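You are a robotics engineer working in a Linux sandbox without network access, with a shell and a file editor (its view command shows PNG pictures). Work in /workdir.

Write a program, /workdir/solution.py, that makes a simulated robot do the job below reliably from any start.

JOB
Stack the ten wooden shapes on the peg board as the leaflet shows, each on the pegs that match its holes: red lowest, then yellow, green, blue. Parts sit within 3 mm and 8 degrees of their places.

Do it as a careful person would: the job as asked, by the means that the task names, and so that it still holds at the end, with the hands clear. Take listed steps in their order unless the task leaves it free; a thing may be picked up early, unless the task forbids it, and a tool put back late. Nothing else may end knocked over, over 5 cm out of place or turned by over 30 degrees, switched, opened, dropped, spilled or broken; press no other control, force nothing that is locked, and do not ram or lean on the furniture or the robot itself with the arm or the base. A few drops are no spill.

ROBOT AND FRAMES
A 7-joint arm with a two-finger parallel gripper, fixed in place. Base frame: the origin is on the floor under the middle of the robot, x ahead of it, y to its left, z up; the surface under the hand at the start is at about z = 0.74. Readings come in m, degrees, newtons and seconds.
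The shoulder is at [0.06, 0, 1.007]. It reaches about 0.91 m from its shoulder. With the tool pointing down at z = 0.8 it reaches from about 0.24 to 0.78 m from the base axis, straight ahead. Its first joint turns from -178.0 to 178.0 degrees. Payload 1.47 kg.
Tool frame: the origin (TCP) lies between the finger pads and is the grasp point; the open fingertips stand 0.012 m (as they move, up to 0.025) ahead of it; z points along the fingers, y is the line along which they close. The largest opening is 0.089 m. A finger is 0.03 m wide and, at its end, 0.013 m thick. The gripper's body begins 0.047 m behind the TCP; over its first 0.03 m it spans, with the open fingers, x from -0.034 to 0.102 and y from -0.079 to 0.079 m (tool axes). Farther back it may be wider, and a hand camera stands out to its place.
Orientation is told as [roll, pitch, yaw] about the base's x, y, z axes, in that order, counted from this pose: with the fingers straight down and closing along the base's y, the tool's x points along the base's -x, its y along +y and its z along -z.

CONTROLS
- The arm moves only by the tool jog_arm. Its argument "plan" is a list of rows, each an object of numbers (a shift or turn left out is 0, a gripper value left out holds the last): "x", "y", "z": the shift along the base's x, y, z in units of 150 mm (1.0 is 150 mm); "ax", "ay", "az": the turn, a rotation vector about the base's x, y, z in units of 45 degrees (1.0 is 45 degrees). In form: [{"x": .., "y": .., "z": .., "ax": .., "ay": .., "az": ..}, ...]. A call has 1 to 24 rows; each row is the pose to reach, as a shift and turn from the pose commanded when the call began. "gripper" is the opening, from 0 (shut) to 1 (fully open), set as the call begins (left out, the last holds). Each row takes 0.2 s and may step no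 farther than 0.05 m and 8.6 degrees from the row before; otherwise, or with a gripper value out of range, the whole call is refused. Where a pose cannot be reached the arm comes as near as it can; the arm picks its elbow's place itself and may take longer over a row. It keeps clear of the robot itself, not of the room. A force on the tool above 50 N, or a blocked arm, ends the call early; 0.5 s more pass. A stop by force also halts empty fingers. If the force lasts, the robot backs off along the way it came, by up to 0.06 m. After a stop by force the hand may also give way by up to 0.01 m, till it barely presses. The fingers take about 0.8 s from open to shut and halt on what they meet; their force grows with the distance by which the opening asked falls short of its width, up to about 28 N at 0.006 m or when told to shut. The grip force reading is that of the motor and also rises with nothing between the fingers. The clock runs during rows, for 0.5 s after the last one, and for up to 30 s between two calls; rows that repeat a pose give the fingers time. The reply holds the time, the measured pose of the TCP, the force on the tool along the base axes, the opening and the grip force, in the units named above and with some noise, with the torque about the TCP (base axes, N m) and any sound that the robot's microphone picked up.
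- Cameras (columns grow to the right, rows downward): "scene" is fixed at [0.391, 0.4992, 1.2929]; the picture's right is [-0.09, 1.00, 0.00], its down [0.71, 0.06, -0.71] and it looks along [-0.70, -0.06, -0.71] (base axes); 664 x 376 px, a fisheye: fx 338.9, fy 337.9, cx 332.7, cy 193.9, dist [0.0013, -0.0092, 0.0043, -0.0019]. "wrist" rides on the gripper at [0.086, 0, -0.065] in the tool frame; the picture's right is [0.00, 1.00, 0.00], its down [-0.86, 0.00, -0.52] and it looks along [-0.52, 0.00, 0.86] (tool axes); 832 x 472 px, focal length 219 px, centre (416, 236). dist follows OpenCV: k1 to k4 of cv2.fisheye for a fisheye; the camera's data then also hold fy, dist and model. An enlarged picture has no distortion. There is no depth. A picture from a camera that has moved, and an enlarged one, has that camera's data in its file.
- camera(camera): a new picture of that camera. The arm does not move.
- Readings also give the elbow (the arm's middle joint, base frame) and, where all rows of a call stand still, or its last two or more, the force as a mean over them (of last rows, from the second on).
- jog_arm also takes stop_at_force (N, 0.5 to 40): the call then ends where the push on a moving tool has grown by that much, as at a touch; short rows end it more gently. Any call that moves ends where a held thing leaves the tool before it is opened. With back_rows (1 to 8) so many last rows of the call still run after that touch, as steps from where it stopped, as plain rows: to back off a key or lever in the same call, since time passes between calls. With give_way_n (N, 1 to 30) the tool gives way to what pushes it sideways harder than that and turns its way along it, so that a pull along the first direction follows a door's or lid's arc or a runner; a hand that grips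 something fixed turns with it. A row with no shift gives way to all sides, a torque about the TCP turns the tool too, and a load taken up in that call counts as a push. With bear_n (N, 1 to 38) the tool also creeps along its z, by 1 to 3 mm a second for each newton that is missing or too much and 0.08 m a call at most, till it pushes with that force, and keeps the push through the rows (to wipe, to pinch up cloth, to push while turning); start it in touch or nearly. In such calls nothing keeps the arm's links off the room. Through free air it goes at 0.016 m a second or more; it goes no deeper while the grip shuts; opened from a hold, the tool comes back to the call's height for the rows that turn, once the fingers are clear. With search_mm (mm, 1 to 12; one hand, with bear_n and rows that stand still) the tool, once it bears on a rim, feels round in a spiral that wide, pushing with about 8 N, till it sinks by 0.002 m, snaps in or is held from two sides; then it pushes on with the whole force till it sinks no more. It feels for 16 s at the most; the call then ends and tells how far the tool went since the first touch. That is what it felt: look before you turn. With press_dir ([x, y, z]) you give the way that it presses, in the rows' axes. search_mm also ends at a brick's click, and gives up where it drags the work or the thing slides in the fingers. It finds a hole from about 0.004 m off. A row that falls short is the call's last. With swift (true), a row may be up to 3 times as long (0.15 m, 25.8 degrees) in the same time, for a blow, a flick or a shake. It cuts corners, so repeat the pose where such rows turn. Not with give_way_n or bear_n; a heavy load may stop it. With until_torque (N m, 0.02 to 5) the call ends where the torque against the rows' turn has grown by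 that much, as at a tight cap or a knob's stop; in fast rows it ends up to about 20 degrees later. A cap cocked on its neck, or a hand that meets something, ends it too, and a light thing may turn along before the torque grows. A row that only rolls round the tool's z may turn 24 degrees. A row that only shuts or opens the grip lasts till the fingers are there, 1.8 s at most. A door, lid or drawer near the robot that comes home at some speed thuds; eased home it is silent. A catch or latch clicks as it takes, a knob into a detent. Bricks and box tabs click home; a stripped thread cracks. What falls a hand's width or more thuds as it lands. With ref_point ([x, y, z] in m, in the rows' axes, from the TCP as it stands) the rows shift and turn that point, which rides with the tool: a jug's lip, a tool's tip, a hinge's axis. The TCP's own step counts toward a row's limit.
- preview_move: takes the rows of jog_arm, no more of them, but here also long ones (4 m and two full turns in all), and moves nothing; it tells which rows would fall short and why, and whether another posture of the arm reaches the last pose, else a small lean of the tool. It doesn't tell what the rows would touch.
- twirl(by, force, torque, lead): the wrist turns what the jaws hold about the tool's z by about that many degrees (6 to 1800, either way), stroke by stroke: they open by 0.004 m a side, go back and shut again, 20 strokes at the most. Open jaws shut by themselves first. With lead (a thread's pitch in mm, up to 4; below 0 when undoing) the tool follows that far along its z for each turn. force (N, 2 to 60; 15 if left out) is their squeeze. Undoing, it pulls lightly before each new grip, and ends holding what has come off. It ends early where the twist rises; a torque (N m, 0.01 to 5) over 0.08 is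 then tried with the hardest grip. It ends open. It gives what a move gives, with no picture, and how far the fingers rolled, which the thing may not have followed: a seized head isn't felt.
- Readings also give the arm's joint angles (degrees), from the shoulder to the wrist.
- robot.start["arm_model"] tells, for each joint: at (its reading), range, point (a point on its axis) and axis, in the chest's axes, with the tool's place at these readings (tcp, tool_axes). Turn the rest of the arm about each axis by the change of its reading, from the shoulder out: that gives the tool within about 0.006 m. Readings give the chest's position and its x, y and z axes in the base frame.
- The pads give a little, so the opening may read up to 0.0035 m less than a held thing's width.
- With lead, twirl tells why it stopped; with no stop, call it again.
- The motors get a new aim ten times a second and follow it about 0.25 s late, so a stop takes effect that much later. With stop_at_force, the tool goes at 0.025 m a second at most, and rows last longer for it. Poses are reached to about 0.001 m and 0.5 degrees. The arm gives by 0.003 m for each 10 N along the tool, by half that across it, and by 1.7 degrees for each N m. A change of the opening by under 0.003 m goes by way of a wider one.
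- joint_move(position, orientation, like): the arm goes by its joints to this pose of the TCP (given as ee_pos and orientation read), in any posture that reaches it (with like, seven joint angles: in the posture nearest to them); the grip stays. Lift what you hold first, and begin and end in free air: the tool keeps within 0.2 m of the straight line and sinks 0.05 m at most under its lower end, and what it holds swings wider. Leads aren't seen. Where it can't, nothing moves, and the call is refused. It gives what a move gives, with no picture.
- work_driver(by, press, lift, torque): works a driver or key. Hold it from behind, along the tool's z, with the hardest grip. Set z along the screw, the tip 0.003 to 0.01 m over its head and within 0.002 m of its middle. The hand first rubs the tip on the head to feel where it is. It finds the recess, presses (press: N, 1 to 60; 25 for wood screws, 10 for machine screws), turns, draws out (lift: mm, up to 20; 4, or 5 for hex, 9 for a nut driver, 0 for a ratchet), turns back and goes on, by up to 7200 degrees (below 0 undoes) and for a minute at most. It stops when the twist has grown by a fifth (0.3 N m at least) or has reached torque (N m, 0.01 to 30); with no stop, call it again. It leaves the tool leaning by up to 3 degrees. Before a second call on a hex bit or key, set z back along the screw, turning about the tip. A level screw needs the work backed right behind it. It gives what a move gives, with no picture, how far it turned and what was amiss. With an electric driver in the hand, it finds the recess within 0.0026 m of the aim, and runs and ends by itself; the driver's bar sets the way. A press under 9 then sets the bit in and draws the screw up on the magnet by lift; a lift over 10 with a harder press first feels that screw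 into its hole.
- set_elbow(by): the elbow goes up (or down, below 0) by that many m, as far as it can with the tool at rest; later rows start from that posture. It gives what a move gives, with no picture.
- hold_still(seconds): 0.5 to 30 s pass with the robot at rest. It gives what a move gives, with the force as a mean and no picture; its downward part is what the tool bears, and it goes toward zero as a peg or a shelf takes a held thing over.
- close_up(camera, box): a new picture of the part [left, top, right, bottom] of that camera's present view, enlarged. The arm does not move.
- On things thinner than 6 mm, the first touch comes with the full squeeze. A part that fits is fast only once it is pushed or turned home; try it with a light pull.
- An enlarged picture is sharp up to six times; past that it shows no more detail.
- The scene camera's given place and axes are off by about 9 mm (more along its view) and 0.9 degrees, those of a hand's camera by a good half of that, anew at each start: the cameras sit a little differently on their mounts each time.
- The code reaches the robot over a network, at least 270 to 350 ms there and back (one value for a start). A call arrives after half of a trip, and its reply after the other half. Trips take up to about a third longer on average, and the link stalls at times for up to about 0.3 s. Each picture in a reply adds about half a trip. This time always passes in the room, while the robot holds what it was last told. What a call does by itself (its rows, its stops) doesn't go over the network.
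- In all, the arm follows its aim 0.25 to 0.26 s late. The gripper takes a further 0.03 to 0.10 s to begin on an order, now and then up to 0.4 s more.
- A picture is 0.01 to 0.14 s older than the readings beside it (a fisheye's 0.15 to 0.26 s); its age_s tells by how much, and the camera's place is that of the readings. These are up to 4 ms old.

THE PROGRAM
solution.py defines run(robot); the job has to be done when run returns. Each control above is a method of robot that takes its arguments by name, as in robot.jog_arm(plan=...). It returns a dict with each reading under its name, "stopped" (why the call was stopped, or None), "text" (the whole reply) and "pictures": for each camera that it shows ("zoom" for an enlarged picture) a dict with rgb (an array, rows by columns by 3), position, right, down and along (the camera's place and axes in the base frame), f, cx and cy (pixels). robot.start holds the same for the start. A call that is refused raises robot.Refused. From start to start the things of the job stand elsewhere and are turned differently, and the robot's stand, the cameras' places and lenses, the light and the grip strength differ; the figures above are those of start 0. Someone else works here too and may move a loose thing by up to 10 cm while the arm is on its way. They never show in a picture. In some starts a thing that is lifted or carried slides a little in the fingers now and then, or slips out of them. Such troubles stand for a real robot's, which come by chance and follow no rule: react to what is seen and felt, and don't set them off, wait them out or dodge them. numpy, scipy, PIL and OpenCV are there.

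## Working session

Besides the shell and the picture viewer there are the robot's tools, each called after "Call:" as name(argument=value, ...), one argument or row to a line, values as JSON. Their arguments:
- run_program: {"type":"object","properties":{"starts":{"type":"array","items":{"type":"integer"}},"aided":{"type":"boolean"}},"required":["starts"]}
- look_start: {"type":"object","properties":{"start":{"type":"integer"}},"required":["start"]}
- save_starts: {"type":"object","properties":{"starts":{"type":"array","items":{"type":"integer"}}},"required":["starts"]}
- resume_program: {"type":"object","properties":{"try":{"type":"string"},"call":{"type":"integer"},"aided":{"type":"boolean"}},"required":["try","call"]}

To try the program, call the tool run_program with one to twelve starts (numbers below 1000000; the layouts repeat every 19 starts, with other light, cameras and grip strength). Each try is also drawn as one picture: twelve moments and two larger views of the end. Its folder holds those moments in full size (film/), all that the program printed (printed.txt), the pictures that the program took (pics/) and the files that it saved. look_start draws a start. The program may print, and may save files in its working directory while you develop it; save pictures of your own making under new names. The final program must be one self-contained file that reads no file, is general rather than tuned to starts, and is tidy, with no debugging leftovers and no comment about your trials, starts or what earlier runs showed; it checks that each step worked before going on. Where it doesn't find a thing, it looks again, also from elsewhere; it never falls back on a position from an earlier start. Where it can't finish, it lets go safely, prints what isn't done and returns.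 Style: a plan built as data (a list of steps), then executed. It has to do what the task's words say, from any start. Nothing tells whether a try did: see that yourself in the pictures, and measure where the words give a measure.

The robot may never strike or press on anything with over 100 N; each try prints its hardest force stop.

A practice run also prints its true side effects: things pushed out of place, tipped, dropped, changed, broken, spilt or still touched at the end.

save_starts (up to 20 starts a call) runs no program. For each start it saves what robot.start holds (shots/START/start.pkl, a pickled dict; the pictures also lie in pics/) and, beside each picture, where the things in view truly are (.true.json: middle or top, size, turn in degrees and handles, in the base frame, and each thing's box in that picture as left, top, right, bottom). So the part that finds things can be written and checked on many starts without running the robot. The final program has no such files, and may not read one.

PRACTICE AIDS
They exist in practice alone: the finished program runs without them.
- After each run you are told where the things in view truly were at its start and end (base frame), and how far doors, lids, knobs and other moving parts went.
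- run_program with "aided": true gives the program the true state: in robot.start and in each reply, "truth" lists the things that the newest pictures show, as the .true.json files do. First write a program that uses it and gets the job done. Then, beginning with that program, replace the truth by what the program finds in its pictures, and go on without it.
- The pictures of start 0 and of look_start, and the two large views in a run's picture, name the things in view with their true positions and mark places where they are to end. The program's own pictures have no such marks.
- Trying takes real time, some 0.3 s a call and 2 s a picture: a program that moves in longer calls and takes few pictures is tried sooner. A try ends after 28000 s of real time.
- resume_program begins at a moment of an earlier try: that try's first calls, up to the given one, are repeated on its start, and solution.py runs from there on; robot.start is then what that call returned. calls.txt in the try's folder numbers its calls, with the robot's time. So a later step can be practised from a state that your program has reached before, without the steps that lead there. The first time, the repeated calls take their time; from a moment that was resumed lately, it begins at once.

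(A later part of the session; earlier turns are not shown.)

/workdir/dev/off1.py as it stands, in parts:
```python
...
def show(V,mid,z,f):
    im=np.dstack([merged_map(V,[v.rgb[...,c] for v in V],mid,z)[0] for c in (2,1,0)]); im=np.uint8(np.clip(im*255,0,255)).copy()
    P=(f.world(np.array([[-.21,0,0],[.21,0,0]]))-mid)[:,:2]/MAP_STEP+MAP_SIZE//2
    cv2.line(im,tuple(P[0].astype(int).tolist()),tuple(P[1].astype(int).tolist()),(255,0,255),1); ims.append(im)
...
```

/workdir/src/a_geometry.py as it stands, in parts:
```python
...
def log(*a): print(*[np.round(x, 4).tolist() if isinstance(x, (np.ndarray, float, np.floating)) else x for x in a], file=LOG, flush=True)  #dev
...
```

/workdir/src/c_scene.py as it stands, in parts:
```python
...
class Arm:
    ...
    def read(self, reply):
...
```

Call:
run_program(
  starts=[21,22,24,26,27,28,29,30],
)

```text
start 21: the program ran to its end; ended at 532 s after 284 calls; force stops 0; side effects: none; picture: runs/010_start21/film.png
truly, at the start (base frame, m): peg board middle [0.275, 0.503, 0.788], turned 133.0 degrees; wooden circle middle [0.056, 0.614, 0.748], turned 41.0 degrees; wooden oblong middle [0.452, 0.452, 0.748], turned -136.0 degrees; wooden oblong middle [0.285, 0.748, 0.748], turned 129.0 degrees; wooden triangle middle [0.411, 0.592, 0.748], turned -72.0 degrees; wooden triangle middle [0.031, 0.721, 0.748], turned 78.0 degrees; wooden triangle middle [0.635, 0.284, 0.748], turned -122.0 degrees; wooden square middle [0.3, 0.639, 0.748], turned -51.0 degrees; wooden square middle [0.499, 0.321, 0.748], turned 73.0 degrees; wooden square middle [0.51, 0.531, 0.748], turned -66.0 degrees; wooden square middle [0.153, 0.466, 0.748], turned -174.0 degrees
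truly, at the end (base frame, m): peg board middle [0.275, 0.503, 0.788], turned 133.0 degrees; wooden circle middle [0.361, 0.411, 0.771], turned 61.0 degrees; wooden oblong middle [0.307, 0.469, 0.771], turned -47.0 degrees; wooden oblong middle [0.307, 0.469, 0.787], turned 133.0 degrees; wooden triangle middle [0.255, 0.529, 0.771], turned -107.0 degrees; wooden triangle middle [0.249, 0.537, 0.787], turned 13.0 degrees; wooden triangle middle [0.255, 0.529, 0.803], turned -107.0 degrees; wooden square middle [0.189, 0.595, 0.771], turned -47.0 degrees; wooden square middle [0.19, 0.595, 0.787], turned 133.0 degrees; wooden square middle [0.19, 0.595, 0.803], turned -47.0 degrees; wooden square middle [0.19, 0.596, 0.819], turned 133.0 degrees
red square: it slipped out of the fingers
All ten shapes are stacked.

start 22: the program ran to its end; ended at 814 s after 406 calls; force stops 0; side effects: none; picture: runs/010_start22/film.png
truly, at the start (base frame, m): peg board middle [0.225, 0.369, 0.788], turned -37.0 degrees; wooden circle middle [0.113, 0.636, 0.748], turned 130.0 degrees; wooden oblong middle [0.602, 0.137, 0.748], turned 119.0 degrees; wooden oblong middle [0.055, 0.526, 0.748], turned -88.0 degrees; wooden triangle middle [0.496, 0.412, 0.748], turned -176.0 degrees; wooden triangle middle [0.002, 0.717, 0.748], turned -50.0 degrees; wooden triangle middle [0.426, 0.166, 0.748], turned 146.0 degrees; wooden square middle [0.22, 0.788, 0.748], turned -133.0 degrees; wooden square middle [0.351, 0.477, 0.748], turned -27.0 degrees; wooden square middle [0.453, 0.315, 0.748], turned 135.0 degrees; wooden square middle [0.341, 0.603, 0.748], turned 48.0 degrees
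truly, at the end (base frame, m): peg board middle [0.225, 0.368, 0.788], turned -38.0 degrees; wooden circle middle [0.233, 0.536, 0.748], turned 102.0 degrees; wooden oblong middle [0.189, 0.396, 0.771], turned 142.0 degrees; wooden oblong middle [0.189, 0.397, 0.787], turned -38.0 degrees; wooden triangle middle [0.256, 0.339, 0.771], turned -158.0 degrees; wooden triangle middle [0.257, 0.339, 0.787], turned -158.0 degrees; wooden triangle middle [0.257, 0.34, 0.803], turned -158.0 degrees; wooden square middle [0.324, 0.291, 0.771], turned 142.0 degrees; wooden square middle [0.324, 0.29, 0.787], turned -38.0 degrees; wooden square middle [0.325, 0.29, 0.803], turned 142.0 degrees; wooden square middle [0.324, 0.29, 0.819], turned 52.0 degrees
red circle: the board is not where it was seen
red circle: the board is not where it was seen
red circle: it found no way there; nothing moved
red circle: it found no way there; nothing moved
red circle: it found no way there; nothing moved
red circle: it found no way there; nothing moved
red circle: it found no way there; nothing moved
Not done: stack the red circle (every attempt failed)

start 24: the program ran to its end; ended at 540 s after 286 calls; force stops 0; side effects: none; picture: runs/010_start24/film.png
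truly, at the start (base frame, m): peg board middle [0.294, 0.393, 0.788], turned -36.0 degrees; wooden circle middle [0.013, 0.632, 0.748], turned -27.0 degrees; wooden oblong middle [0.504, 0.177, 0.748], turned 119.0 degrees; wooden oblong middle [0.333, 0.567, 0.748], turned 58.0 degrees; wooden triangle middle [0.494, 0.387, 0.748], turned 24.0 degrees; wooden triangle middle [0.366, 0.681, 0.748], turned -66.0 degrees; wooden triangle middle [0.538, 0.487, 0.748], turned -68.0 degrees; wooden square middle [0.245, 0.671, 0.748], turned -56.0 degrees; wooden square middle [0.46, 0.54, 0.748], turned 133.0 degrees; wooden square middle [0.602, 0.378, 0.748], turned -39.0 degrees; wooden square middle [0.407, 0.45, 0.748], turned -130.0 degrees
truly, at the end (base frame, m): peg board middle [0.294, 0.393, 0.788], turned -36.0 degrees; wooden circle middle [0.192, 0.466, 0.771], turned -53.0 degrees; wooden oblong middle [0.257, 0.42, 0.771], turned 144.0 degrees; wooden oblong middle [0.256, 0.419, 0.787], turned 144.0 degrees; wooden triangle middle [0.319, 0.371, 0.771], turned 84.0 degrees; wooden triangle middle [0.327, 0.366, 0.787], turned -156.0 degrees; wooden triangle middle [0.328, 0.376, 0.803], turned -36.0 degrees; wooden square middle [0.395, 0.319, 0.771], turned -36.0 degrees; wooden square middle [0.396, 0.32, 0.787], turned 144.0 degrees; wooden square middle [0.397, 0.319, 0.803], turned -36.0 degrees; wooden square middle [0.396, 0.319, 0.819], turned 144.0 degrees
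yellow square: the fingers did not close on it
All ten shapes are stacked.

start 26: the program ran to its end; ended at 500 s after 251 calls; force stops 0; side effects: none; picture: runs/010_start26/film.png
truly, at the start (base frame, m): peg board middle [0.379, 0.26, 0.788], turned 80.0 degrees; wooden circle middle [0.65, 0.441, 0.748], turned -154.0 degrees; wooden oblong middle [0.516, -0.245, 0.748], turned -66.0 degrees; wooden oblong middle [0.561, 0.204, 0.748], turned -126.0 degrees; wooden triangle middle [0.615, 0.328, 0.748], turned -123.0 degrees; wooden triangle middle [0.441, 0.511, 0.748], turned 177.0 degrees; wooden triangle middle [0.495, -0.14, 0.748], turned -3.0 degrees; wooden square middle [0.539, 0.447, 0.748], turned -178.0 degrees; wooden square middle [0.645, -0.031, 0.748], turned 138.0 degrees; wooden square middle [0.395, -0.003, 0.748], turned 108.0 degrees; wooden square middle [0.569, 0.109, 0.748], turned -12.0 degrees
truly, at the end (base frame, m): peg board middle [0.38, 0.259, 0.788], turned 80.0 degrees; wooden circle middle [0.356, 0.136, 0.771], turned -140.0 degrees; wooden oblong middle [0.372, 0.215, 0.771], turned -100.0 degrees; wooden oblong middle [0.372, 0.214, 0.787], turned -100.0 degrees; wooden triangle middle [0.389, 0.29, 0.771], turned -161.0 degrees; wooden triangle middle [0.389, 0.29, 0.787], turned -161.0 degrees; wooden triangle middle [0.38, 0.298, 0.803], turned 79.0 degrees; wooden square middle [0.403, 0.383, 0.771], turned -100.0 degrees; wooden square middle [0.403, 0.383, 0.787], turned 80.0 degrees; wooden square middle [0.403, 0.384, 0.803], turned 170.0 degrees; wooden square middle [0.403, 0.383, 0.819], turned 80.0 degrees
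All ten shapes are stacked.

start 27: the program ran to its end; ended at 472 s after 248 calls; force stops 0; side effects: none; picture: runs/010_start27/film.png
truly, at the start (base frame, m): peg board middle [0.186, 0.468, 0.788], turned 130.0 degrees; wooden circle middle [0.032, 0.67, 0.748], turned 151.0 degrees; wooden oblong middle [0.309, 0.275, 0.748], turned 152.0 degrees; wooden oblong middle [0.35, 0.59, 0.748], turned 71.0 degrees; wooden triangle middle [0.379, 0.158, 0.748], turned 101.0 degrees; wooden triangle middle [0.007, 0.78, 0.748], turned 23.0 degrees; wooden triangle middle [0.497, 0.211, 0.748], turned -67.0 degrees; wooden square middle [-0.068, 0.573, 0.748], turned -133.0 degrees; wooden square middle [0.417, 0.384, 0.748], turned -115.0 degrees; wooden square middle [0.545, 0.316, 0.748], turned -38.0 degrees; wooden square middle [0.257, 0.656, 0.748], turned -92.0 degrees
truly, at the end (base frame, m): peg board middle [0.186, 0.468, 0.788], turned 130.0 degrees; wooden circle middle [0.267, 0.371, 0.771], turned 174.0 degrees; wooden oblong middle [0.215, 0.433, 0.771], turned 129.0 degrees; wooden oblong middle [0.215, 0.432, 0.787], turned -51.0 degrees; wooden triangle middle [0.157, 0.493, 0.771], turned 129.0 degrees; wooden triangle middle [0.157, 0.493, 0.787], turned 130.0 degrees; wooden triangle middle [0.161, 0.503, 0.803], turned 10.0 degrees; wooden square middle [0.106, 0.565, 0.771], turned -51.0 degrees; wooden square middle [0.106, 0.564, 0.787], turned -51.0 degrees; wooden square middle [0.106, 0.565, 0.803], turned -50.0 degrees; wooden square middle [0.105, 0.564, 0.819], turned -140.0 degrees
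All ten shapes are stacked.

start 28: the program crashed; ended at 312 s after 141 calls; force stops 0; side effects: shape yellow oblong is still touched; picture: runs/010_start28/film.png
truly, at the start (base frame, m): peg board middle [0.412, 0.239, 0.788], turned -45.0 degrees; wooden circle middle [0.263, 0.549, 0.748], turned -135.0 degrees; wooden oblong middle [0.408, 0.36, 0.748], turned -141.0 degrees; wooden oblong middle [0.369, 0.694, 0.748], turned 119.0 degrees; wooden triangle middle [0.56, 0.336, 0.748], turned -88.0 degrees; wooden triangle middle [0.122, 0.607, 0.748], turned -144.0 degrees; wooden triangle middle [0.647, 0.092, 0.748], turned 74.0 degrees; wooden square middle [0.366, 0.432, 0.748], turned 16.0 degrees; wooden square middle [0.49, 0.535, 0.748], turned 165.0 degrees; wooden square middle [0.693, 0.221, 0.748], turned 34.0 degrees; wooden square middle [0.231, 0.398, 0.748], turned 39.0 degrees; shape stacker leaflet middle [0.669, 0.591, 0.873], turned -47.0 degrees
truly, at the end (base frame, m): peg board middle [0.412, 0.239, 0.788], turned -45.0 degrees; wooden circle middle [0.322, 0.328, 0.771], turned -162.0 degrees; wooden oblong middle [0.379, 0.271, 0.771], turned 135.0 degrees; wooden oblong middle [0.339, 0.353, 0.974], turned 52.0 degrees; wooden triangle middle [0.442, 0.217, 0.771], turned -45.0 degrees; wooden triangle middle [0.122, 0.607, 0.748], turned -144.0 degrees; wooden triangle middle [0.647, 0.092, 0.748], turned 74.0 degrees; wooden square middle [0.5, 0.149, 0.771], turned -45.0 degrees; wooden square middle [0.49, 0.535, 0.748], turned 165.0 degrees; wooden square middle [0.693, 0.221, 0.748], turned 34.0 degrees; wooden square middle [0.231, 0.398, 0.748], turned 39.0 degrees; shape stacker leaflet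 middle [0.669, 0.591, 0.873], turned -47.0 degrees
yellow oblong: it found no way there; nothing moved
yellow oblong: it found no way there; nothing moved
yellow oblong: it found no way there; nothing moved
yellow oblong: it found no way there; nothing moved
yellow oblong: it found no way there; nothing moved
yellow oblong: it found no way there; nothing moved
Traceback (most recent call last):
  File "solution.py", line 1306, in run
    step.action(job, *step.arguments)
    ~~~~~~~~~~~^^^^^^^^^^^^^^^^^^^^^^
  File "solution.py", line 1264, in stack
    raise Setback('every attempt failed')
<run_path>.Setback: every attempt failed

During handling of the above exception, another exception occurred:

Traceback (most recent call last):
  File "solution.py", line 1310, in run
    job.clear_hand()
    ~~~~~~~~~~~~~~^^
  File "solution.py", line 1281, in clear_hand
    self.set_down()
    ~~~~~~~~~~~~~^^
  File "solution.py", line 1156, in set_down
    self.hover(scene.free_spot(self.held, arm.aim))
    ~~~~~~~~~~^^^^^^^^^^^^^^^^^^^^^^^^^^^^^^^^^^^^^
  File "solution.py", line 1111, in hover
    self.travel(tool.at_height(self.scene.table + CRUISE))
    ~~~~~~~~~~~^^^^^^^^^^^^^^^^^^^^^^^^^^^^^^^^^^^^^^^^^^^
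  File "solution.py", line 1105, in travel
    arm.untangle(from_polar(free_air))
    ~~~~~~~~~~~~^^^^^^^^^^^^^^^^^^^^^^
  File "solution.py", line 959, in untangle
    self.read(self.robot.joint_move(position=goal.pos.tolist(), orientation=angles.tolist(), like=like))
              ~~~~~~~~~~~~~~~~~~~~~^^^^^^^^^^^^^^^^^^^^^^^^^^^^^^^^^^^^^^^^^^^^^^^^^^^^^^^^^^^^^^^^^^^^
Refused: it found no way there; nothing moved

start 29: the program ran to its end; ended at 523 s after 273 calls; force stops 0; side effects: none; picture: runs/010_start29/film.png
truly, at the start (base frame, m): peg board middle [0.215, 0.487, 0.788], turned -44.0 degrees; wooden circle middle [-0.062, 0.71, 0.748], turned -161.0 degrees; wooden oblong middle [0.285, 0.279, 0.748], turned -89.0 degrees; wooden oblong middle [0.477, 0.577, 0.748], turned 164.0 degrees; wooden triangle middle [0.455, 0.149, 0.748], turned 82.0 degrees; wooden triangle middle [0.296, 0.693, 0.748], turned -130.0 degrees; wooden triangle middle [0.508, 0.235, 0.748], turned -37.0 degrees; wooden square middle [0.316, 0.558, 0.748], turned 67.0 degrees; wooden square middle [0.579, 0.476, 0.748], turned 115.0 degrees; wooden square middle [0.403, 0.281, 0.748], turned -109.0 degrees; wooden square middle [0.497, 0.395, 0.748], turned -47.0 degrees
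truly, at the end (base frame, m): peg board middle [0.216, 0.487, 0.788], turned -44.0 degrees; wooden circle middle [0.127, 0.575, 0.771], turned 169.0 degrees; wooden oblong middle [0.183, 0.519, 0.771], turned -44.0 degrees; wooden oblong middle [0.477, 0.577, 0.748], turned 164.0 degrees; wooden triangle middle [0.238, 0.462, 0.771], turned 76.0 degrees; wooden triangle middle [0.248, 0.465, 0.787], turned -44.0 degrees; wooden triangle middle [0.248, 0.465, 0.803], turned -43.0 degrees; wooden square middle [0.306, 0.399, 0.771], turned 136.0 degrees; wooden square middle [0.306, 0.398, 0.787], turned 136.0 degrees; wooden square middle [0.307, 0.398, 0.803], turned -44.0 degrees; wooden square middle [0.306, 0.399, 0.819], turned -45.0 degrees
yellow oblong: there is no way to grip it
yellow oblong: there is no way to grip it
yellow oblong: there is no way to grip it
yellow oblong: there is no way to grip it
yellow oblong: there is no way to grip it
yellow oblong: there is no way to grip it
yellow oblong: there is no way to grip it
yellow triangle: the fingers did not close on it
Not done: stack the yellow oblong (every attempt failed)

start 30: the program ran to its end; ended at 551 s after 281 calls; force stops 0; side effects: none; picture: runs/010_start30/film.png
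truly, at the start (base frame, m): peg board middle [0.252, 0.357, 0.788], turned -56.0 degrees; wooden circle middle [0.136, 0.61, 0.748], turned -28.0 degrees; wooden oblong middle [0.444, 0.151, 0.748], turned 135.0 degrees; wooden oblong middle [0.354, 0.568, 0.748], turned -99.0 degrees; wooden triangle middle [0.554, 0.057, 0.748], turned -167.0 degrees; wooden triangle middle [0.212, 0.7, 0.748], turned 102.0 degrees; wooden triangle middle [0.686, 0.332, 0.748], turned 16.0 degrees; wooden square middle [-0.017, 0.602, 0.748], turned -123.0 degrees; wooden square middle [0.55, 0.445, 0.748], turned -118.0 degrees; wooden square middle [0.492, 0.301, 0.748], turned 166.0 degrees; wooden square middle [0.404, 0.379, 0.748], turned 49.0 degrees
truly, at the end (base frame, m): peg board middle [0.252, 0.357, 0.788], turned -56.0 degrees; wooden circle middle [0.182, 0.461, 0.771], turned 119.0 degrees; wooden oblong middle [0.226, 0.395, 0.771], turned 124.0 degrees; wooden oblong middle [0.226, 0.395, 0.787], turned -56.0 degrees; wooden triangle middle [0.273, 0.319, 0.771], turned -176.0 degrees; wooden triangle middle [0.268, 0.328, 0.787], turned 64.0 degrees; wooden triangle middle [0.267, 0.328, 0.803], turned 64.0 degrees; wooden square middle [0.323, 0.252, 0.771], turned -146.0 degrees; wooden square middle [0.322, 0.252, 0.787], turned -146.0 degrees; wooden square middle [0.322, 0.252, 0.803], turned 124.0 degrees; wooden square middle [0.322, 0.252, 0.819], turned 34.0 degrees
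All ten shapes are stacked.
```

```bash
cd /workdir && cat > dev/show.sh <<'E'
#!/bin/bash
# show.sh run pattern before after
grep -m${5:-1} -B${3:-6} -A${4:-0} "$2" /workdir/runs/$1*/log.txt | sed 's/ E \[[^]]*\]//; s/np.float64//g; s/, / /g' | cut -c1-${W:-210}
E
chmod +x dev/show.sh; echo S21; dev/show.sh 010_start21 "slipped" 5 3; echo S22; awk '/STEP stack the red circle/,/SETBACK/' runs/010_start22/log.txt | grep -v "  jog\|  see" | cut -c1-200 | head -30; dev/show.sh 010_start22 "found no way" 3; echo S28; dev/show.sh 010_start28 "found no way" 7
```

```text
S21
   jog 170.6 1 {} <[300.6 640.8 885.2] [-179.8 0.3 129.3]> err [0.6 0.2 -0.1] 0.4 F [0.4 0.6 0.0] w 0.0695 J [53 54 33 55 -27 78 -49]  
   jog 175.4 5 {'stop_at_force': 6} <[299.6 640.0 787.7] [-179.8 0.3 129.3]> err [-0.4 -0.6 0.1] 0.4 F [-0.1 -0.8 -0.5] w 0.0695 J [52 60 31 62 -29 66 -47]  
   jog 177.3 5 {'stop_at_force': 6} <[299.7 640.8 766.1] [-179.8 0.3 129.3]> err [-0.3 0.2 0.5] 0.4 F [-0.1 -0.4 0.3] w 0.0695 J [53 62 30 62 -30 64 -47]  
   jog 179.2 1 {'gripper': 0.0} <[299.5 640.8 766.0] [-179.8 0.3 129.3]> err [-0.4 0.2 0.3] 0.4 F [-0.3 -0.7 0.6] w 0.052 J [53 62 30 62 -30 64 -47]  
   jog 181.4 8 {} <[300.1 639.9 842.6] [-179.9 0.3 129.3]> err [0.3 -0.8 -42.7] 0.3 F [-0.7 0.2 0.9] w 0.0 J [53 56 31 60 -27 71 -48] stopped in row 7: the held thing left the tool; the commanded pose is now th
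SETBACK red square it slipped out of the fingers
   jog 182.8 3 {} <[299.6 640.7 885.8] [-179.9 0.2 129.3]> err [-0.5 0.8 0.5] 0.1 F [0.1 -0.1 0.0] w 0.0 J [54 54 32 55 -26 77 -49]  
  see ['yo 0.92 0.285,0.748' 'rs 0.88 0.302,0.641' 'bs 0.78 0.153,0.468']
   jog 185.2 1 {} <[301.8 641.1 886.0] [-179.8 -0.3 133.2]> err [-0.2 0.4 0.7] 0.4 F [0.1 -0.2 -0.4] w 0.0 J [53 54 33 55 -26 77 -53]  
S22
STEP stack the red circle 28.6 27
  pick red circle <[112.6, 635.7, 740.0] [-0.0, -0.0, 9.4]> s=0.94 [0.92, 1.0] Grasp(tool=<[112.6, 635.7, 765.4] [180.0, 0.0, 99.4]>, width=np.float64(0.0516), opening=np.float64(0.0696), direct=True)
  held red circle <[123.0, 446.4, 858.7] [-0.3, 0.1, 52.6]> s=1.00 [1.0, 1.0] in hand <[0.8, -0.5, 26.1] [179.7, -0.1, 90.0]> change [0.8174, -0.5204, 0.7658] 0.3
  board wood board <[226.0, 368.6, 740.0] [-0.0, -0.0, -37.3]> s=0.33 [1.0, 0.33] moved <[0.8, 0.4, -0.0] [-0.0, -0.0, -0.0]>
  board wood board <[226.0, 368.6, 740.0] [-0.0, -0.0, -37.3]> s=0.33 [1.0, 0.33] moved <[0.8, 0.4, -0.0] [-0.0, -0.0, -0.0]>
  find board wood board <[565.2, 633.2, 740.0] [0.0, 0.0, -49.6]> s=0.16 [0.16, 0.26]
  find board wood board <[482.6, 262.3, 740.0] [-0.0, -0.0, 94.1]> s=0.09 [0.09, 0.27]
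  find board wood board <[604.4, 623.5, 740.0] [-0.0, 0.0, 127.1]> s=0.14 [0.14, 0.27]
  find board wood board <[226.7, 368.3, 740.0] [0.0, -0.0, -37.1]> s=0.17 [1.0, 0.17]
  find board wood board <[225.5, 368.7, 740.0] [0.0, -0.0, -37.3]> s=0.77 [0.99, 0.77]
  held red circle <[123.5, 444.7, 859.9] [-0.1, 0.1, 52.6]> s=1.00 [1.0, 1.0] in hand <[1.0, -0.7, 25.7] [179.7, -0.2, 90.0]> change [0.26, -0.1256, -0.3944] 0.2
  board wood board <[225.7, 368.5, 740.0] [0.0, -0.0, -37.2]> s=0.43 [1.0, 0.43] moved <[0.3, -0.1, -0.0] [-0.0, -0.0, 0.1]>
  board wood board <[225.7, 368.5, 740.0] [0.0, -0.0, -37.2]> s=0.43 [1.0, 0.43] moved <[0.3, -0.1, -0.0] [-0.0, -0.0, 0.1]>
  find board wood board <[565.1, 633.1, 740.0] [0.0, 0.0, -49.5]> s=0.20 [0.2, 0.23]
  find board wood board <[203.4, 468.8, 740.0] [0.0, 0.0, 172.9]> s=0.16 [0.16, 0.2]
  find board wood board <[605.1, 623.1, 740.0] [0.0, 0.0, -52.9]> s=0.13 [0.13, 0.27]
  find board wood board <[226.5, 368.3, 740.0] [-0.0, -0.0, -37.1]> s=0.20 [1.0, 0.2]
  find board wood board <[225.6, 368.7, 740.0] [0.0, -0.0, -37.3]> s=0.72 [0.99, 0.72]
  held red circle <[126.5, 443.8, 858.3] [-0.2, 0.0, 52.9]> s=1.00 [1.0, 1.0] in hand <[0.2, -0.5, 25.8] [179.6, -0.2, 90.0]> change [-0.8118, 0.1666, 0.0471] 0.1
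  board wood board <[225.6, 368.5, 740.0] [0.0, -0.0, -37.3]> s=0.41 [1.0, 0.41] moved <[0.1, -0.1, -0.0] [0.0, -0.0, -0.0]>
  board wood board <[225.6, 368.5, 740.0] [0.0, -0.0, -37.3]> s=0.41 [1.0, 0.41] moved <[0.1, -0.2, -0.0] [-0.0, -0.0, -0.0]>
  find board wood board <[565.0, 632.8, 740.0] [-0.0, -0.0, 130.5]> s=0.19 [0.19, 0.36]
  find board wood board <[544.6, 688.9, 740.0] [-0.0, 0.0, 141.0]> s=0.10 [0.1, 0.24]
  find board wood board <[604.7, 622.9, 740.0] [0.0, 0.0, -52.7]> s=0.15 [0.15, 0.29]
  find board wood board <[-74.8, 472.5, 740.0] [-0.0, -0.0, 135.0]> s=0.38 [0.5, 0.38]
  find board wood board <[225.6, 368.5, 740.0] [0.0, -0.0, -37.2]> s=0.76 [0.98, 0.76]
SETBACK red circle the board is not where it was seen
  find board wood board <[225.5 368.6 740.0] [0.0 -0.0 -37.3]> s=0.71 [0.99 0.71]
   jog 321.6 10 {} <[123.6 445.7 886.4] [179.8 -0.9 143.1]> err [-1.6 0.6 1.4] 0.4 F [-0.5 -0.4 -0.1] w 0.0516 J [164 22 -87 128 29 54 -83]  
   jog 324.6 11 {} <[265.8 400.2 991.0] [-179.7 -0.1 63.1]> err [0.2 -0.1 1.0] 0.4 F [-0.2 0.0 0.4] w 0.0516 J [151 36 -104 116 36 77 -28]  
SETBACK red circle it found no way there; nothing moved
S28
   jog 250.2 1 {} <[320.7 585.3 885.0] [179.9 0.2 89.2]> err [0.3 -0.4 -0.4] 0.3 F [-0.3 -0.2 -0.9] w 0.0736 J [37 46 44 75 -33 71 -6]  
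   jog 255.0 5 {'stop_at_force': 6} <[320.1 584.6 787.0] [179.9 0.3 89.6]> err [-0.3 -1.1 -0.0] 0.4 F [0.7 0.3 -0.5] w 0.0736 J [38 53 40 80 -36 60 -4]  
   jog 256.8 5 {'stop_at_force': 6} <[320.3 585.8 764.5] [179.9 0.3 89.6]> err [-0.1 0.1 -0.5] 0.4 F [-0.8 0.6 -0.3] w 0.0736 J [39 55 39 80 -38 58 -4]  
   jog 258.7 1 {'gripper': 0.0} <[320.2 586.0 764.9] [179.9 0.2 89.6]> err [-0.2 0.3 0.0] 0.3 F [-0.5 -0.7 0.7] w 0.056 J [39 55 39 80 -38 58 -4]  
   jog 261.4 9 {} <[319.9 585.2 885.4] [179.9 0.2 89.6]> err [-0.4 -0.6 0.0] 0.3 F [-0.9 0.6 -0.1] w 0.056 J [37 46 44 75 -32 71 -7]  
   jog 265.0 10 {} <[378.7 271.4 886.6] [-179.9 0.3 135.2]> err [0.9 0.1 1.2] 0.3 F [0.3 -0.6 -0.4] w 0.056 J [-60 15 103 134 -20 51 -79]  
   jog 269.0 12 {} <[338.4 353.3 990.2] [179.9 0.2 51.9]> err [-0.5 0.1 -0.2] 0.3 F [-0.5 1.0 0.0] w 0.056 J [-68 8 123 118 -8 67 6]  
SETBACK yellow oblong it found no way there; nothing moved
```

```bash
cd /workdir && cat > dev/ins.py <<'E'
import sys,glob,re,numpy as np,collections
E=collections.defaultdict(list); stops=collections.Counter(); n=collections.Counter(); fails=collections.Counter()
for f in sorted(sum([glob.glob(f'/workdir/runs/{p}*/log.txt') for p in sys.argv[1:]],[])):
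    L=open(f).read().split('\n'); cur=None
    for l in L:
        if l.startswith('  entry'):
            cur=l.split()[2]; a=eval(l[l.index('['):]); n[cur]+=1; st=0
        elif cur and 'stopped' in l: st+=1
        elif l.startswith('  entered'): b=eval(l[l.index('['):]); E[cur].append([*a,*b,st]); 
        elif l.startswith('  lowered') and cur:
            z=eval(l[l.index('['):l.index(']')+1])[2]; short=float(l.split()[-1]); stops[cur]+=st>0; fails[cur]+=-z>short+4; cur=None
for k,v in E.items():
    v=np.array(v); print(k,n[k],'stops',stops[k],'fails',fails[k],'entry rms',np.sqrt((v[:,:2]**2).mean(0)).round(2),'shift',(v[:,2:4]-v[:,:2]).mean(0).round(2),'stopped:',v[v[:,4]>0].round(1).tolist())
E
python3 dev/ins.py 010; grep -h "  held" runs/010*/log.txt | sed 's/.*s=\([0-9.]*\).*change/\1/' | awk '{gsub(/[\[\],]/,""); if ($1<0.85 || $2*$2+$3*$3+$4*$4>9 || $5>3) print}'
```

```text
circle 7 stops 0 fails 0 entry rms [0.54 0.85] shift [0.08 0.18] stopped: []
oblong 15 stops 3 fails 1 entry rms [0.57 0.57] shift [0.28 0.18] stopped: [[-0.5, -0.9, -0.1, 0.1, 1.0]]
triangle 26 stops 5 fails 4 entry rms [0.6  0.59] shift [0.03 0.05] stopped: []
square 29 stops 1 fails 0 entry rms [0.69 0.57] shift [0.23 0.03] stopped: []
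0.99 0.5522 -0.6959 6.2812 0.4
0.80 0.0087 0.7215 0.3715 5.4
0.72 -0.1482 -0.1773 -0.6226 4.9
1.00 0.1218 0.88 4.1282 1.3
0.95 0.0936 -1.0442 5.9001 0.3
0.88 -2.4894 -0.0176 0.5807 7.3
1.00 3.6595 0.9283 -2.4883 1.3
1.00 -0.0218 0.4161 5.0054 1.2
0.99 -2.6811 -0.6292 1.458 0.9
0.82 0.1545 -0.3217 -0.546 0.3
1.00 0.5754 1.0431 2.8227 0.6
1.00 -0.7557 -0.1799 10.5715 0.1
1.00 0.0191 -0.8464 -4.7255 0.5
0.81 -0.4612 -1.2136 -1.0427 0.4
0.83 1.793 -0.2844 0.5073 0.5
```

```bash
cd /workdir && wc -l src/*.py && cat build.sh && cat src/a_geometry.py
```

```text
  284 src/a_geometry.py
  390 src/b_vision.py
  297 src/c_scene.py
  343 src/d_job.py
 1314 total
#!/bin/bash
cd /workdir; cat src/a_geometry.py src/b_vision.py src/c_scene.py src/d_job.py > dev/full.py
if [ "$1" = final ]; then grep -v '#dev$' dev/full.py > solution.py; else cp dev/full.py solution.py; fi
python3 -m py_compile solution.py && wc -l solution.py
"""Stack ten wooden shapes on a peg board: red lowest, then yellow, green and blue.

Things are found by fitting their outlines to pictures of the wrist camera, whose
mounting is first calibrated on the shapes' holes. Each shape is measured again in the
fingers, lowered onto its pegs under a force guard, and looked at once it is released.
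Lengths are in metres and angles in radians.
"""
from dataclasses import dataclass, replace

import cv2
import numpy as np
from scipy.optimize import least_squares
from scipy.spatial.transform import Rotation
import pickle, time  #dev
LOG = open('log.txt', 'w'); DUMP = open('dump.pkl', 'wb')  #dev
def log(*a): print(*[np.round(x, 4).tolist() if isinstance(x, (np.ndarray, float, np.floating)) else x for x in a], file=LOG, flush=True)  #dev
def dump(*a): pickle.dump(a, DUMP); DUMP.flush()  #dev

DEG = np.pi / 180
UP = np.array([0.0, 0.0, 1.0])


class Setback(Exception):
    """Something did not go as planned."""


# ---------------------------------------------------------------- geometry

def wrap(angle, period=2 * np.pi):
    return (angle + period / 2) % period - period / 2


def turn(vector):
    return Rotation.from_rotvec(vector).as_matrix()


def yawed(angle):
    return turn(angle * UP)


def lift(points, z):
    """Points of a plane, given a height."""
    return np.c_[points, np.broadcast_to(z, len(points))]


def ring(radius, count):
    angles = np.pi / 2 + np.arange(count) * 2 * np.pi / count
    return radius * np.c_[np.cos(angles), np.sin(angles)]


def rectangle(width, height):
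    return np.array([[-1, -1], [1, -1], [1, 1], [-1, 1]]) * [width / 2, height / 2]


def grid(xs, ys):
    return np.stack(np.meshgrid(xs, ys), -1).reshape(-1, 2)


def hull(points):
    """Convex hull of points seen from above, in millimetres."""
    return cv2.convexHull(np.float32(np.asarray(points)[:, :2] * 1000))


def outside(polygon, point):
    """How far a point lies outside a hull."""
    return -cv2.pointPolygonTest(polygon, (1000 * float(point[0]), 1000 * float(point[1])), True) / 1000


class Frame:
    """A position and an orientation."""

    def __init__(self, pos=(0, 0, 0), rot=np.eye(3)):
        self.pos, self.rot = np.array(pos, float), np.array(rot, float)

    def world(self, points):
        return points @ self.rot.T + self.pos

    def local(self, points):
        return (points - self.pos) @ self.rot

    def __matmul__(self, other):
        return Frame(self.world(other.pos), self.rot @ other.rot)

    def inverse(self):
        return Frame(-self.pos @ self.rot, self.rot.T)

    def raised(self, height):
        return Frame(self.pos + height * UP, self.rot)

    def at_height(self, z):
        return self.raised(z - self.pos[2])

    def distance(self, other):
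        return np.linalg.norm(self.pos - other.pos)

    def angle(self, other):
        return Rotation.from_matrix(self.rot @ other.rot.T).magnitude()

    @property
    def yaw(self):
        return np.arctan2(self.rot[1, 0], self.rot[0, 0])

    @property
    def tilt(self):
        return np.arccos(min(1.0, abs(self.rot[2, 2])))
    def __repr__(self): return f"<{np.round(self.pos * 1e3, 1).tolist()} {np.round(Rotation.from_matrix(self.rot).as_euler('xyz', degrees=True), 1).tolist()}>"  #dev


@dataclass
class Box:
    """A solid that may hide things from the camera."""
    frame: Frame
    low: tuple
    high: tuple

    def hides(self, eye, points):
        start = self.frame.local(eye)
        way = self.frame.local(points) - start + 1e-12
        a, b = (self.low - start) / way, (self.high - start) / way
        return np.maximum(np.minimum(a, b).max(1), 0) < np.minimum(np.maximum(a, b).min(1), 1)


def rounded(core, radius, step):
    """Points and normals along a convex polygon that is grown by a radius."""
    points, angles = [], []
    for a, b, c in zip(core, np.roll(core, -1, 0), np.roll(core, -2, 0)):
        side = np.arctan2(*(b - a)[::-1]) - np.pi / 2
        bend = (np.arctan2(*(c - b)[::-1]) - np.pi / 2 - side) % (2 * np.pi)
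        straight, curved = round(np.linalg.norm(b - a) / step), max(3, round(radius * bend / step))
        points += [a + (b - a) * (i + 0.5) / straight for i in range(straight)] + [b] * curved
        angles += [side] * straight + [side + bend * (i + 0.5) / curved for i in range(curved)]
    normals = np.c_[np.cos(angles), np.sin(angles)]
    return np.array(points) + radius * normals, normals


# ---------------------------------------------------------------- the toy

THICK = 0.016
HOLE_RADIUS = 0.0053
PEG_RADIUS = 0.0044
PEG_CHAMFER = 0.003
TALLEST_PEG = 0.096
LEAFLET_WIDTH, LEAFLET_LENGTH, LEAFLET_DEPTH, LEAFLET_LEAN = 0.42, 0.297, 0.193, 27 * DEG


@dataclass(eq=False)
class Shape:
    """An upright prism; its frame lies in the middle of its underside."""
    name: str
    outline: np.ndarray
    normals: np.ndarray
    holes: np.ndarray
    symmetry: float = 2 * np.pi     # smallest turn that leaves it looking the same
    flats: float = 2 * np.pi        # turn from one good way to grip it to the next
    station: float = 0.0            # place of its pegs along the board
    peg_top: float = 0.0            # above the table
    thick: float = THICK
    bevel: float = 0.0013


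CIRCLE = Shape('circle', ring(0.0258, 48), ring(1, 48), np.zeros((1, 2)),
               15 * DEG, 15 * DEG, -0.126, 0.048)
OBLONG = Shape('oblong', *rounded(rectangle(0.024, 0.048), 0.00385, 0.0035), ring(0.013, 2),
               180 * DEG, 90 * DEG, -0.046, 0.064)
TRIANGLE = Shape('triangle', *rounded(ring(0.0244, 3), 0.0079, 0.0035), ring(0.015, 3),
                 120 * DEG, 60 * DEG, 0.038, 0.080)
SQUARE = Shape('square', *rounded(rectangle(0.044, 0.044), 0.0041, 0.0035), rectangle(0.026, 0.026),
               90 * DEG, 90 * DEG, 0.126, TALLEST_PEG)
BOARD = Shape('board', *rounded(rectangle(0.316, 0.072), 0.012, 0.005), np.zeros((0, 2)),
              thick=0.022, bevel=0.002)
SHAPES = (CIRCLE, OBLONG, TRIANGLE, SQUARE)
LAYERS = {'red': SHAPES, 'yellow': SHAPES[1:], 'green': SHAPES[2:], 'blue': SHAPES[3:]}
PIECES = [(colour, shape) for colour, shapes in LAYERS.items() for shape in shapes]
PEGS = [(hole + [shape.station, 0], shape.peg_top) for shape in SHAPES for hole in shape.holes]


@dataclass
class Body:
    """A piece or the board where it is thought to be, and how well that fits the pictures."""
    colour: str
    shape: Shape
    frame: Frame
    score: float = 0.0
    shares: dict = None     # of the edges of each sort that agree
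    def __repr__(self): return f"{self.colour} {self.shape.name} {self.frame} s={self.score:.2f} {np.round(list((self.shares or {}).values()), 2).tolist()}"  #dev

    @property
    def key(self):
        return self.colour, self.shape

    @property
    def middle(self):
        return self.frame.world(self.shape.thick / 2 * UP)

    def rims(self):
        """Points along the lower and the upper edge."""
        outline = self.shape.outline
        return self.frame.world(np.r_[lift(outline, 0), lift(outline, self.shape.thick)])

    def box(self):
        outline = self.shape.outline
        return Box(self.frame, (*outline.min(0), 0), (*outline.max(0), self.shape.thick))


# ---------------------------------------------------------------- the robot's build

SHOULDER = np.array([0.06, 0.0, 1.007])
UPPER_ARM, FOREARM = 0.298, 0.351
FINGERS_DOWN = np.diag([1.0, -1.0, -1.0])
FULL_OPENING = 0.089
MOST_TWIST = 158 * DEG


def bearing(point):
    return np.arctan2(point[1] - SHOULDER[1], point[0] - SHOULDER[0])


def radius(point):
    return np.hypot(point[0] - SHOULDER[0], point[1] - SHOULDER[1])


def hand_pose(pos, heading, lean=0.0):
    """The tool's frame with the camera towards `heading` and the fingers leaning that way."""
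    return Frame(pos, yawed(heading) @ turn([0, -lean, 0]) @ FINGERS_DOWN)


def to_polar(tool):
    """Radius, bearing, height, twist of the wrist and lean (three numbers) of a tool frame."""
    heading = np.arctan2(tool.rot[0, 1], -tool.rot[1, 1])
    lean = Rotation.from_matrix(yawed(-heading) @ tool.rot @ FINGERS_DOWN).as_rotvec()
    return np.r_[radius(tool.pos), bearing(tool.pos), tool.pos[2], wrap(heading - bearing(tool.pos)), lean]


def from_polar(polar):
    out, towards, z, twist = polar[:4]
    pos = (SHOULDER[0] + out * np.cos(towards), SHOULDER[1] + out * np.sin(towards), z)
    return Frame(pos, yawed(towards + twist) @ turn(polar[4:]) @ FINGERS_DOWN)


def twist(tool):
    return to_polar(tool)[3]


def wrist_point(tool):
    """The place of the wrist's bending joint, from the shoulder."""
    inwards = tool.local(SHOULDER) * [1, 1, 0]
    return tool.world(0.076 * inwards / np.linalg.norm(inwards) - 0.247 * UP) - SHOULDER


def reachable(tool):
    return np.linalg.norm(wrist_point(tool)) < 0.636 and radius(tool.pos) > 0.19 and abs(twist(tool)) < MOST_TWIST


def wrist_bend(tool):
    """The angle between forearm and fingers; where it is small, the wrist may flip over."""
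    x, y, z = wrist = wrist_point(tool)
    stretch = np.linalg.norm(wrist)
    corner = np.arccos(min(1.0, (stretch ** 2 + FOREARM ** 2 - UPPER_ARM ** 2) / (2 * stretch * FOREARM)))
    pitch = np.arccos(z / stretch) + corner + 13 * DEG
    return np.arccos(yawed(np.arctan2(y, x)) @ [np.sin(pitch), 0, np.cos(pitch)] @ tool.rot[:, 2])


def fingertip(opening):
    """How far the fingertips stand ahead of the tool's origin."""
    return np.sqrt(0.055 ** 2 - (opening / 2 - 0.009) ** 2) - 0.030


def hand_parts(narrow, wide):
    """Boxes round one half of the hand (finger, knuckle, body, camera) between two openings."""
    tip = fingertip(narrow)
    return np.array([[(-0.0155, narrow / 2, -0.030), (0.0155, wide / 2 + 0.0135, tip)],
                     [(-0.018, narrow / 2, -0.050), (0.018, wide / 2 + 0.035, fingertip(wide) - 0.034)],
                     [(-0.036, -0.079, -0.160), (0.036, 0.079, -0.047)],
                     [(0.0, -0.079, -0.077), (0.102, 0.079, -0.047)],
                     [(0.0, -0.079, -0.120), (0.130, 0.079, -0.077)]])


def hand_boxes(tool, opening):
    """The parts of the hand that its own camera sees."""
    mirrored = tool @ Frame(rot=np.diag([1.0, -1.0, 1.0]))
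    return [Box(side, low - 0.001, high + 0.001)
            for side in (tool, mirrored) for low, high in hand_parts(opening, opening)[:3]]
```

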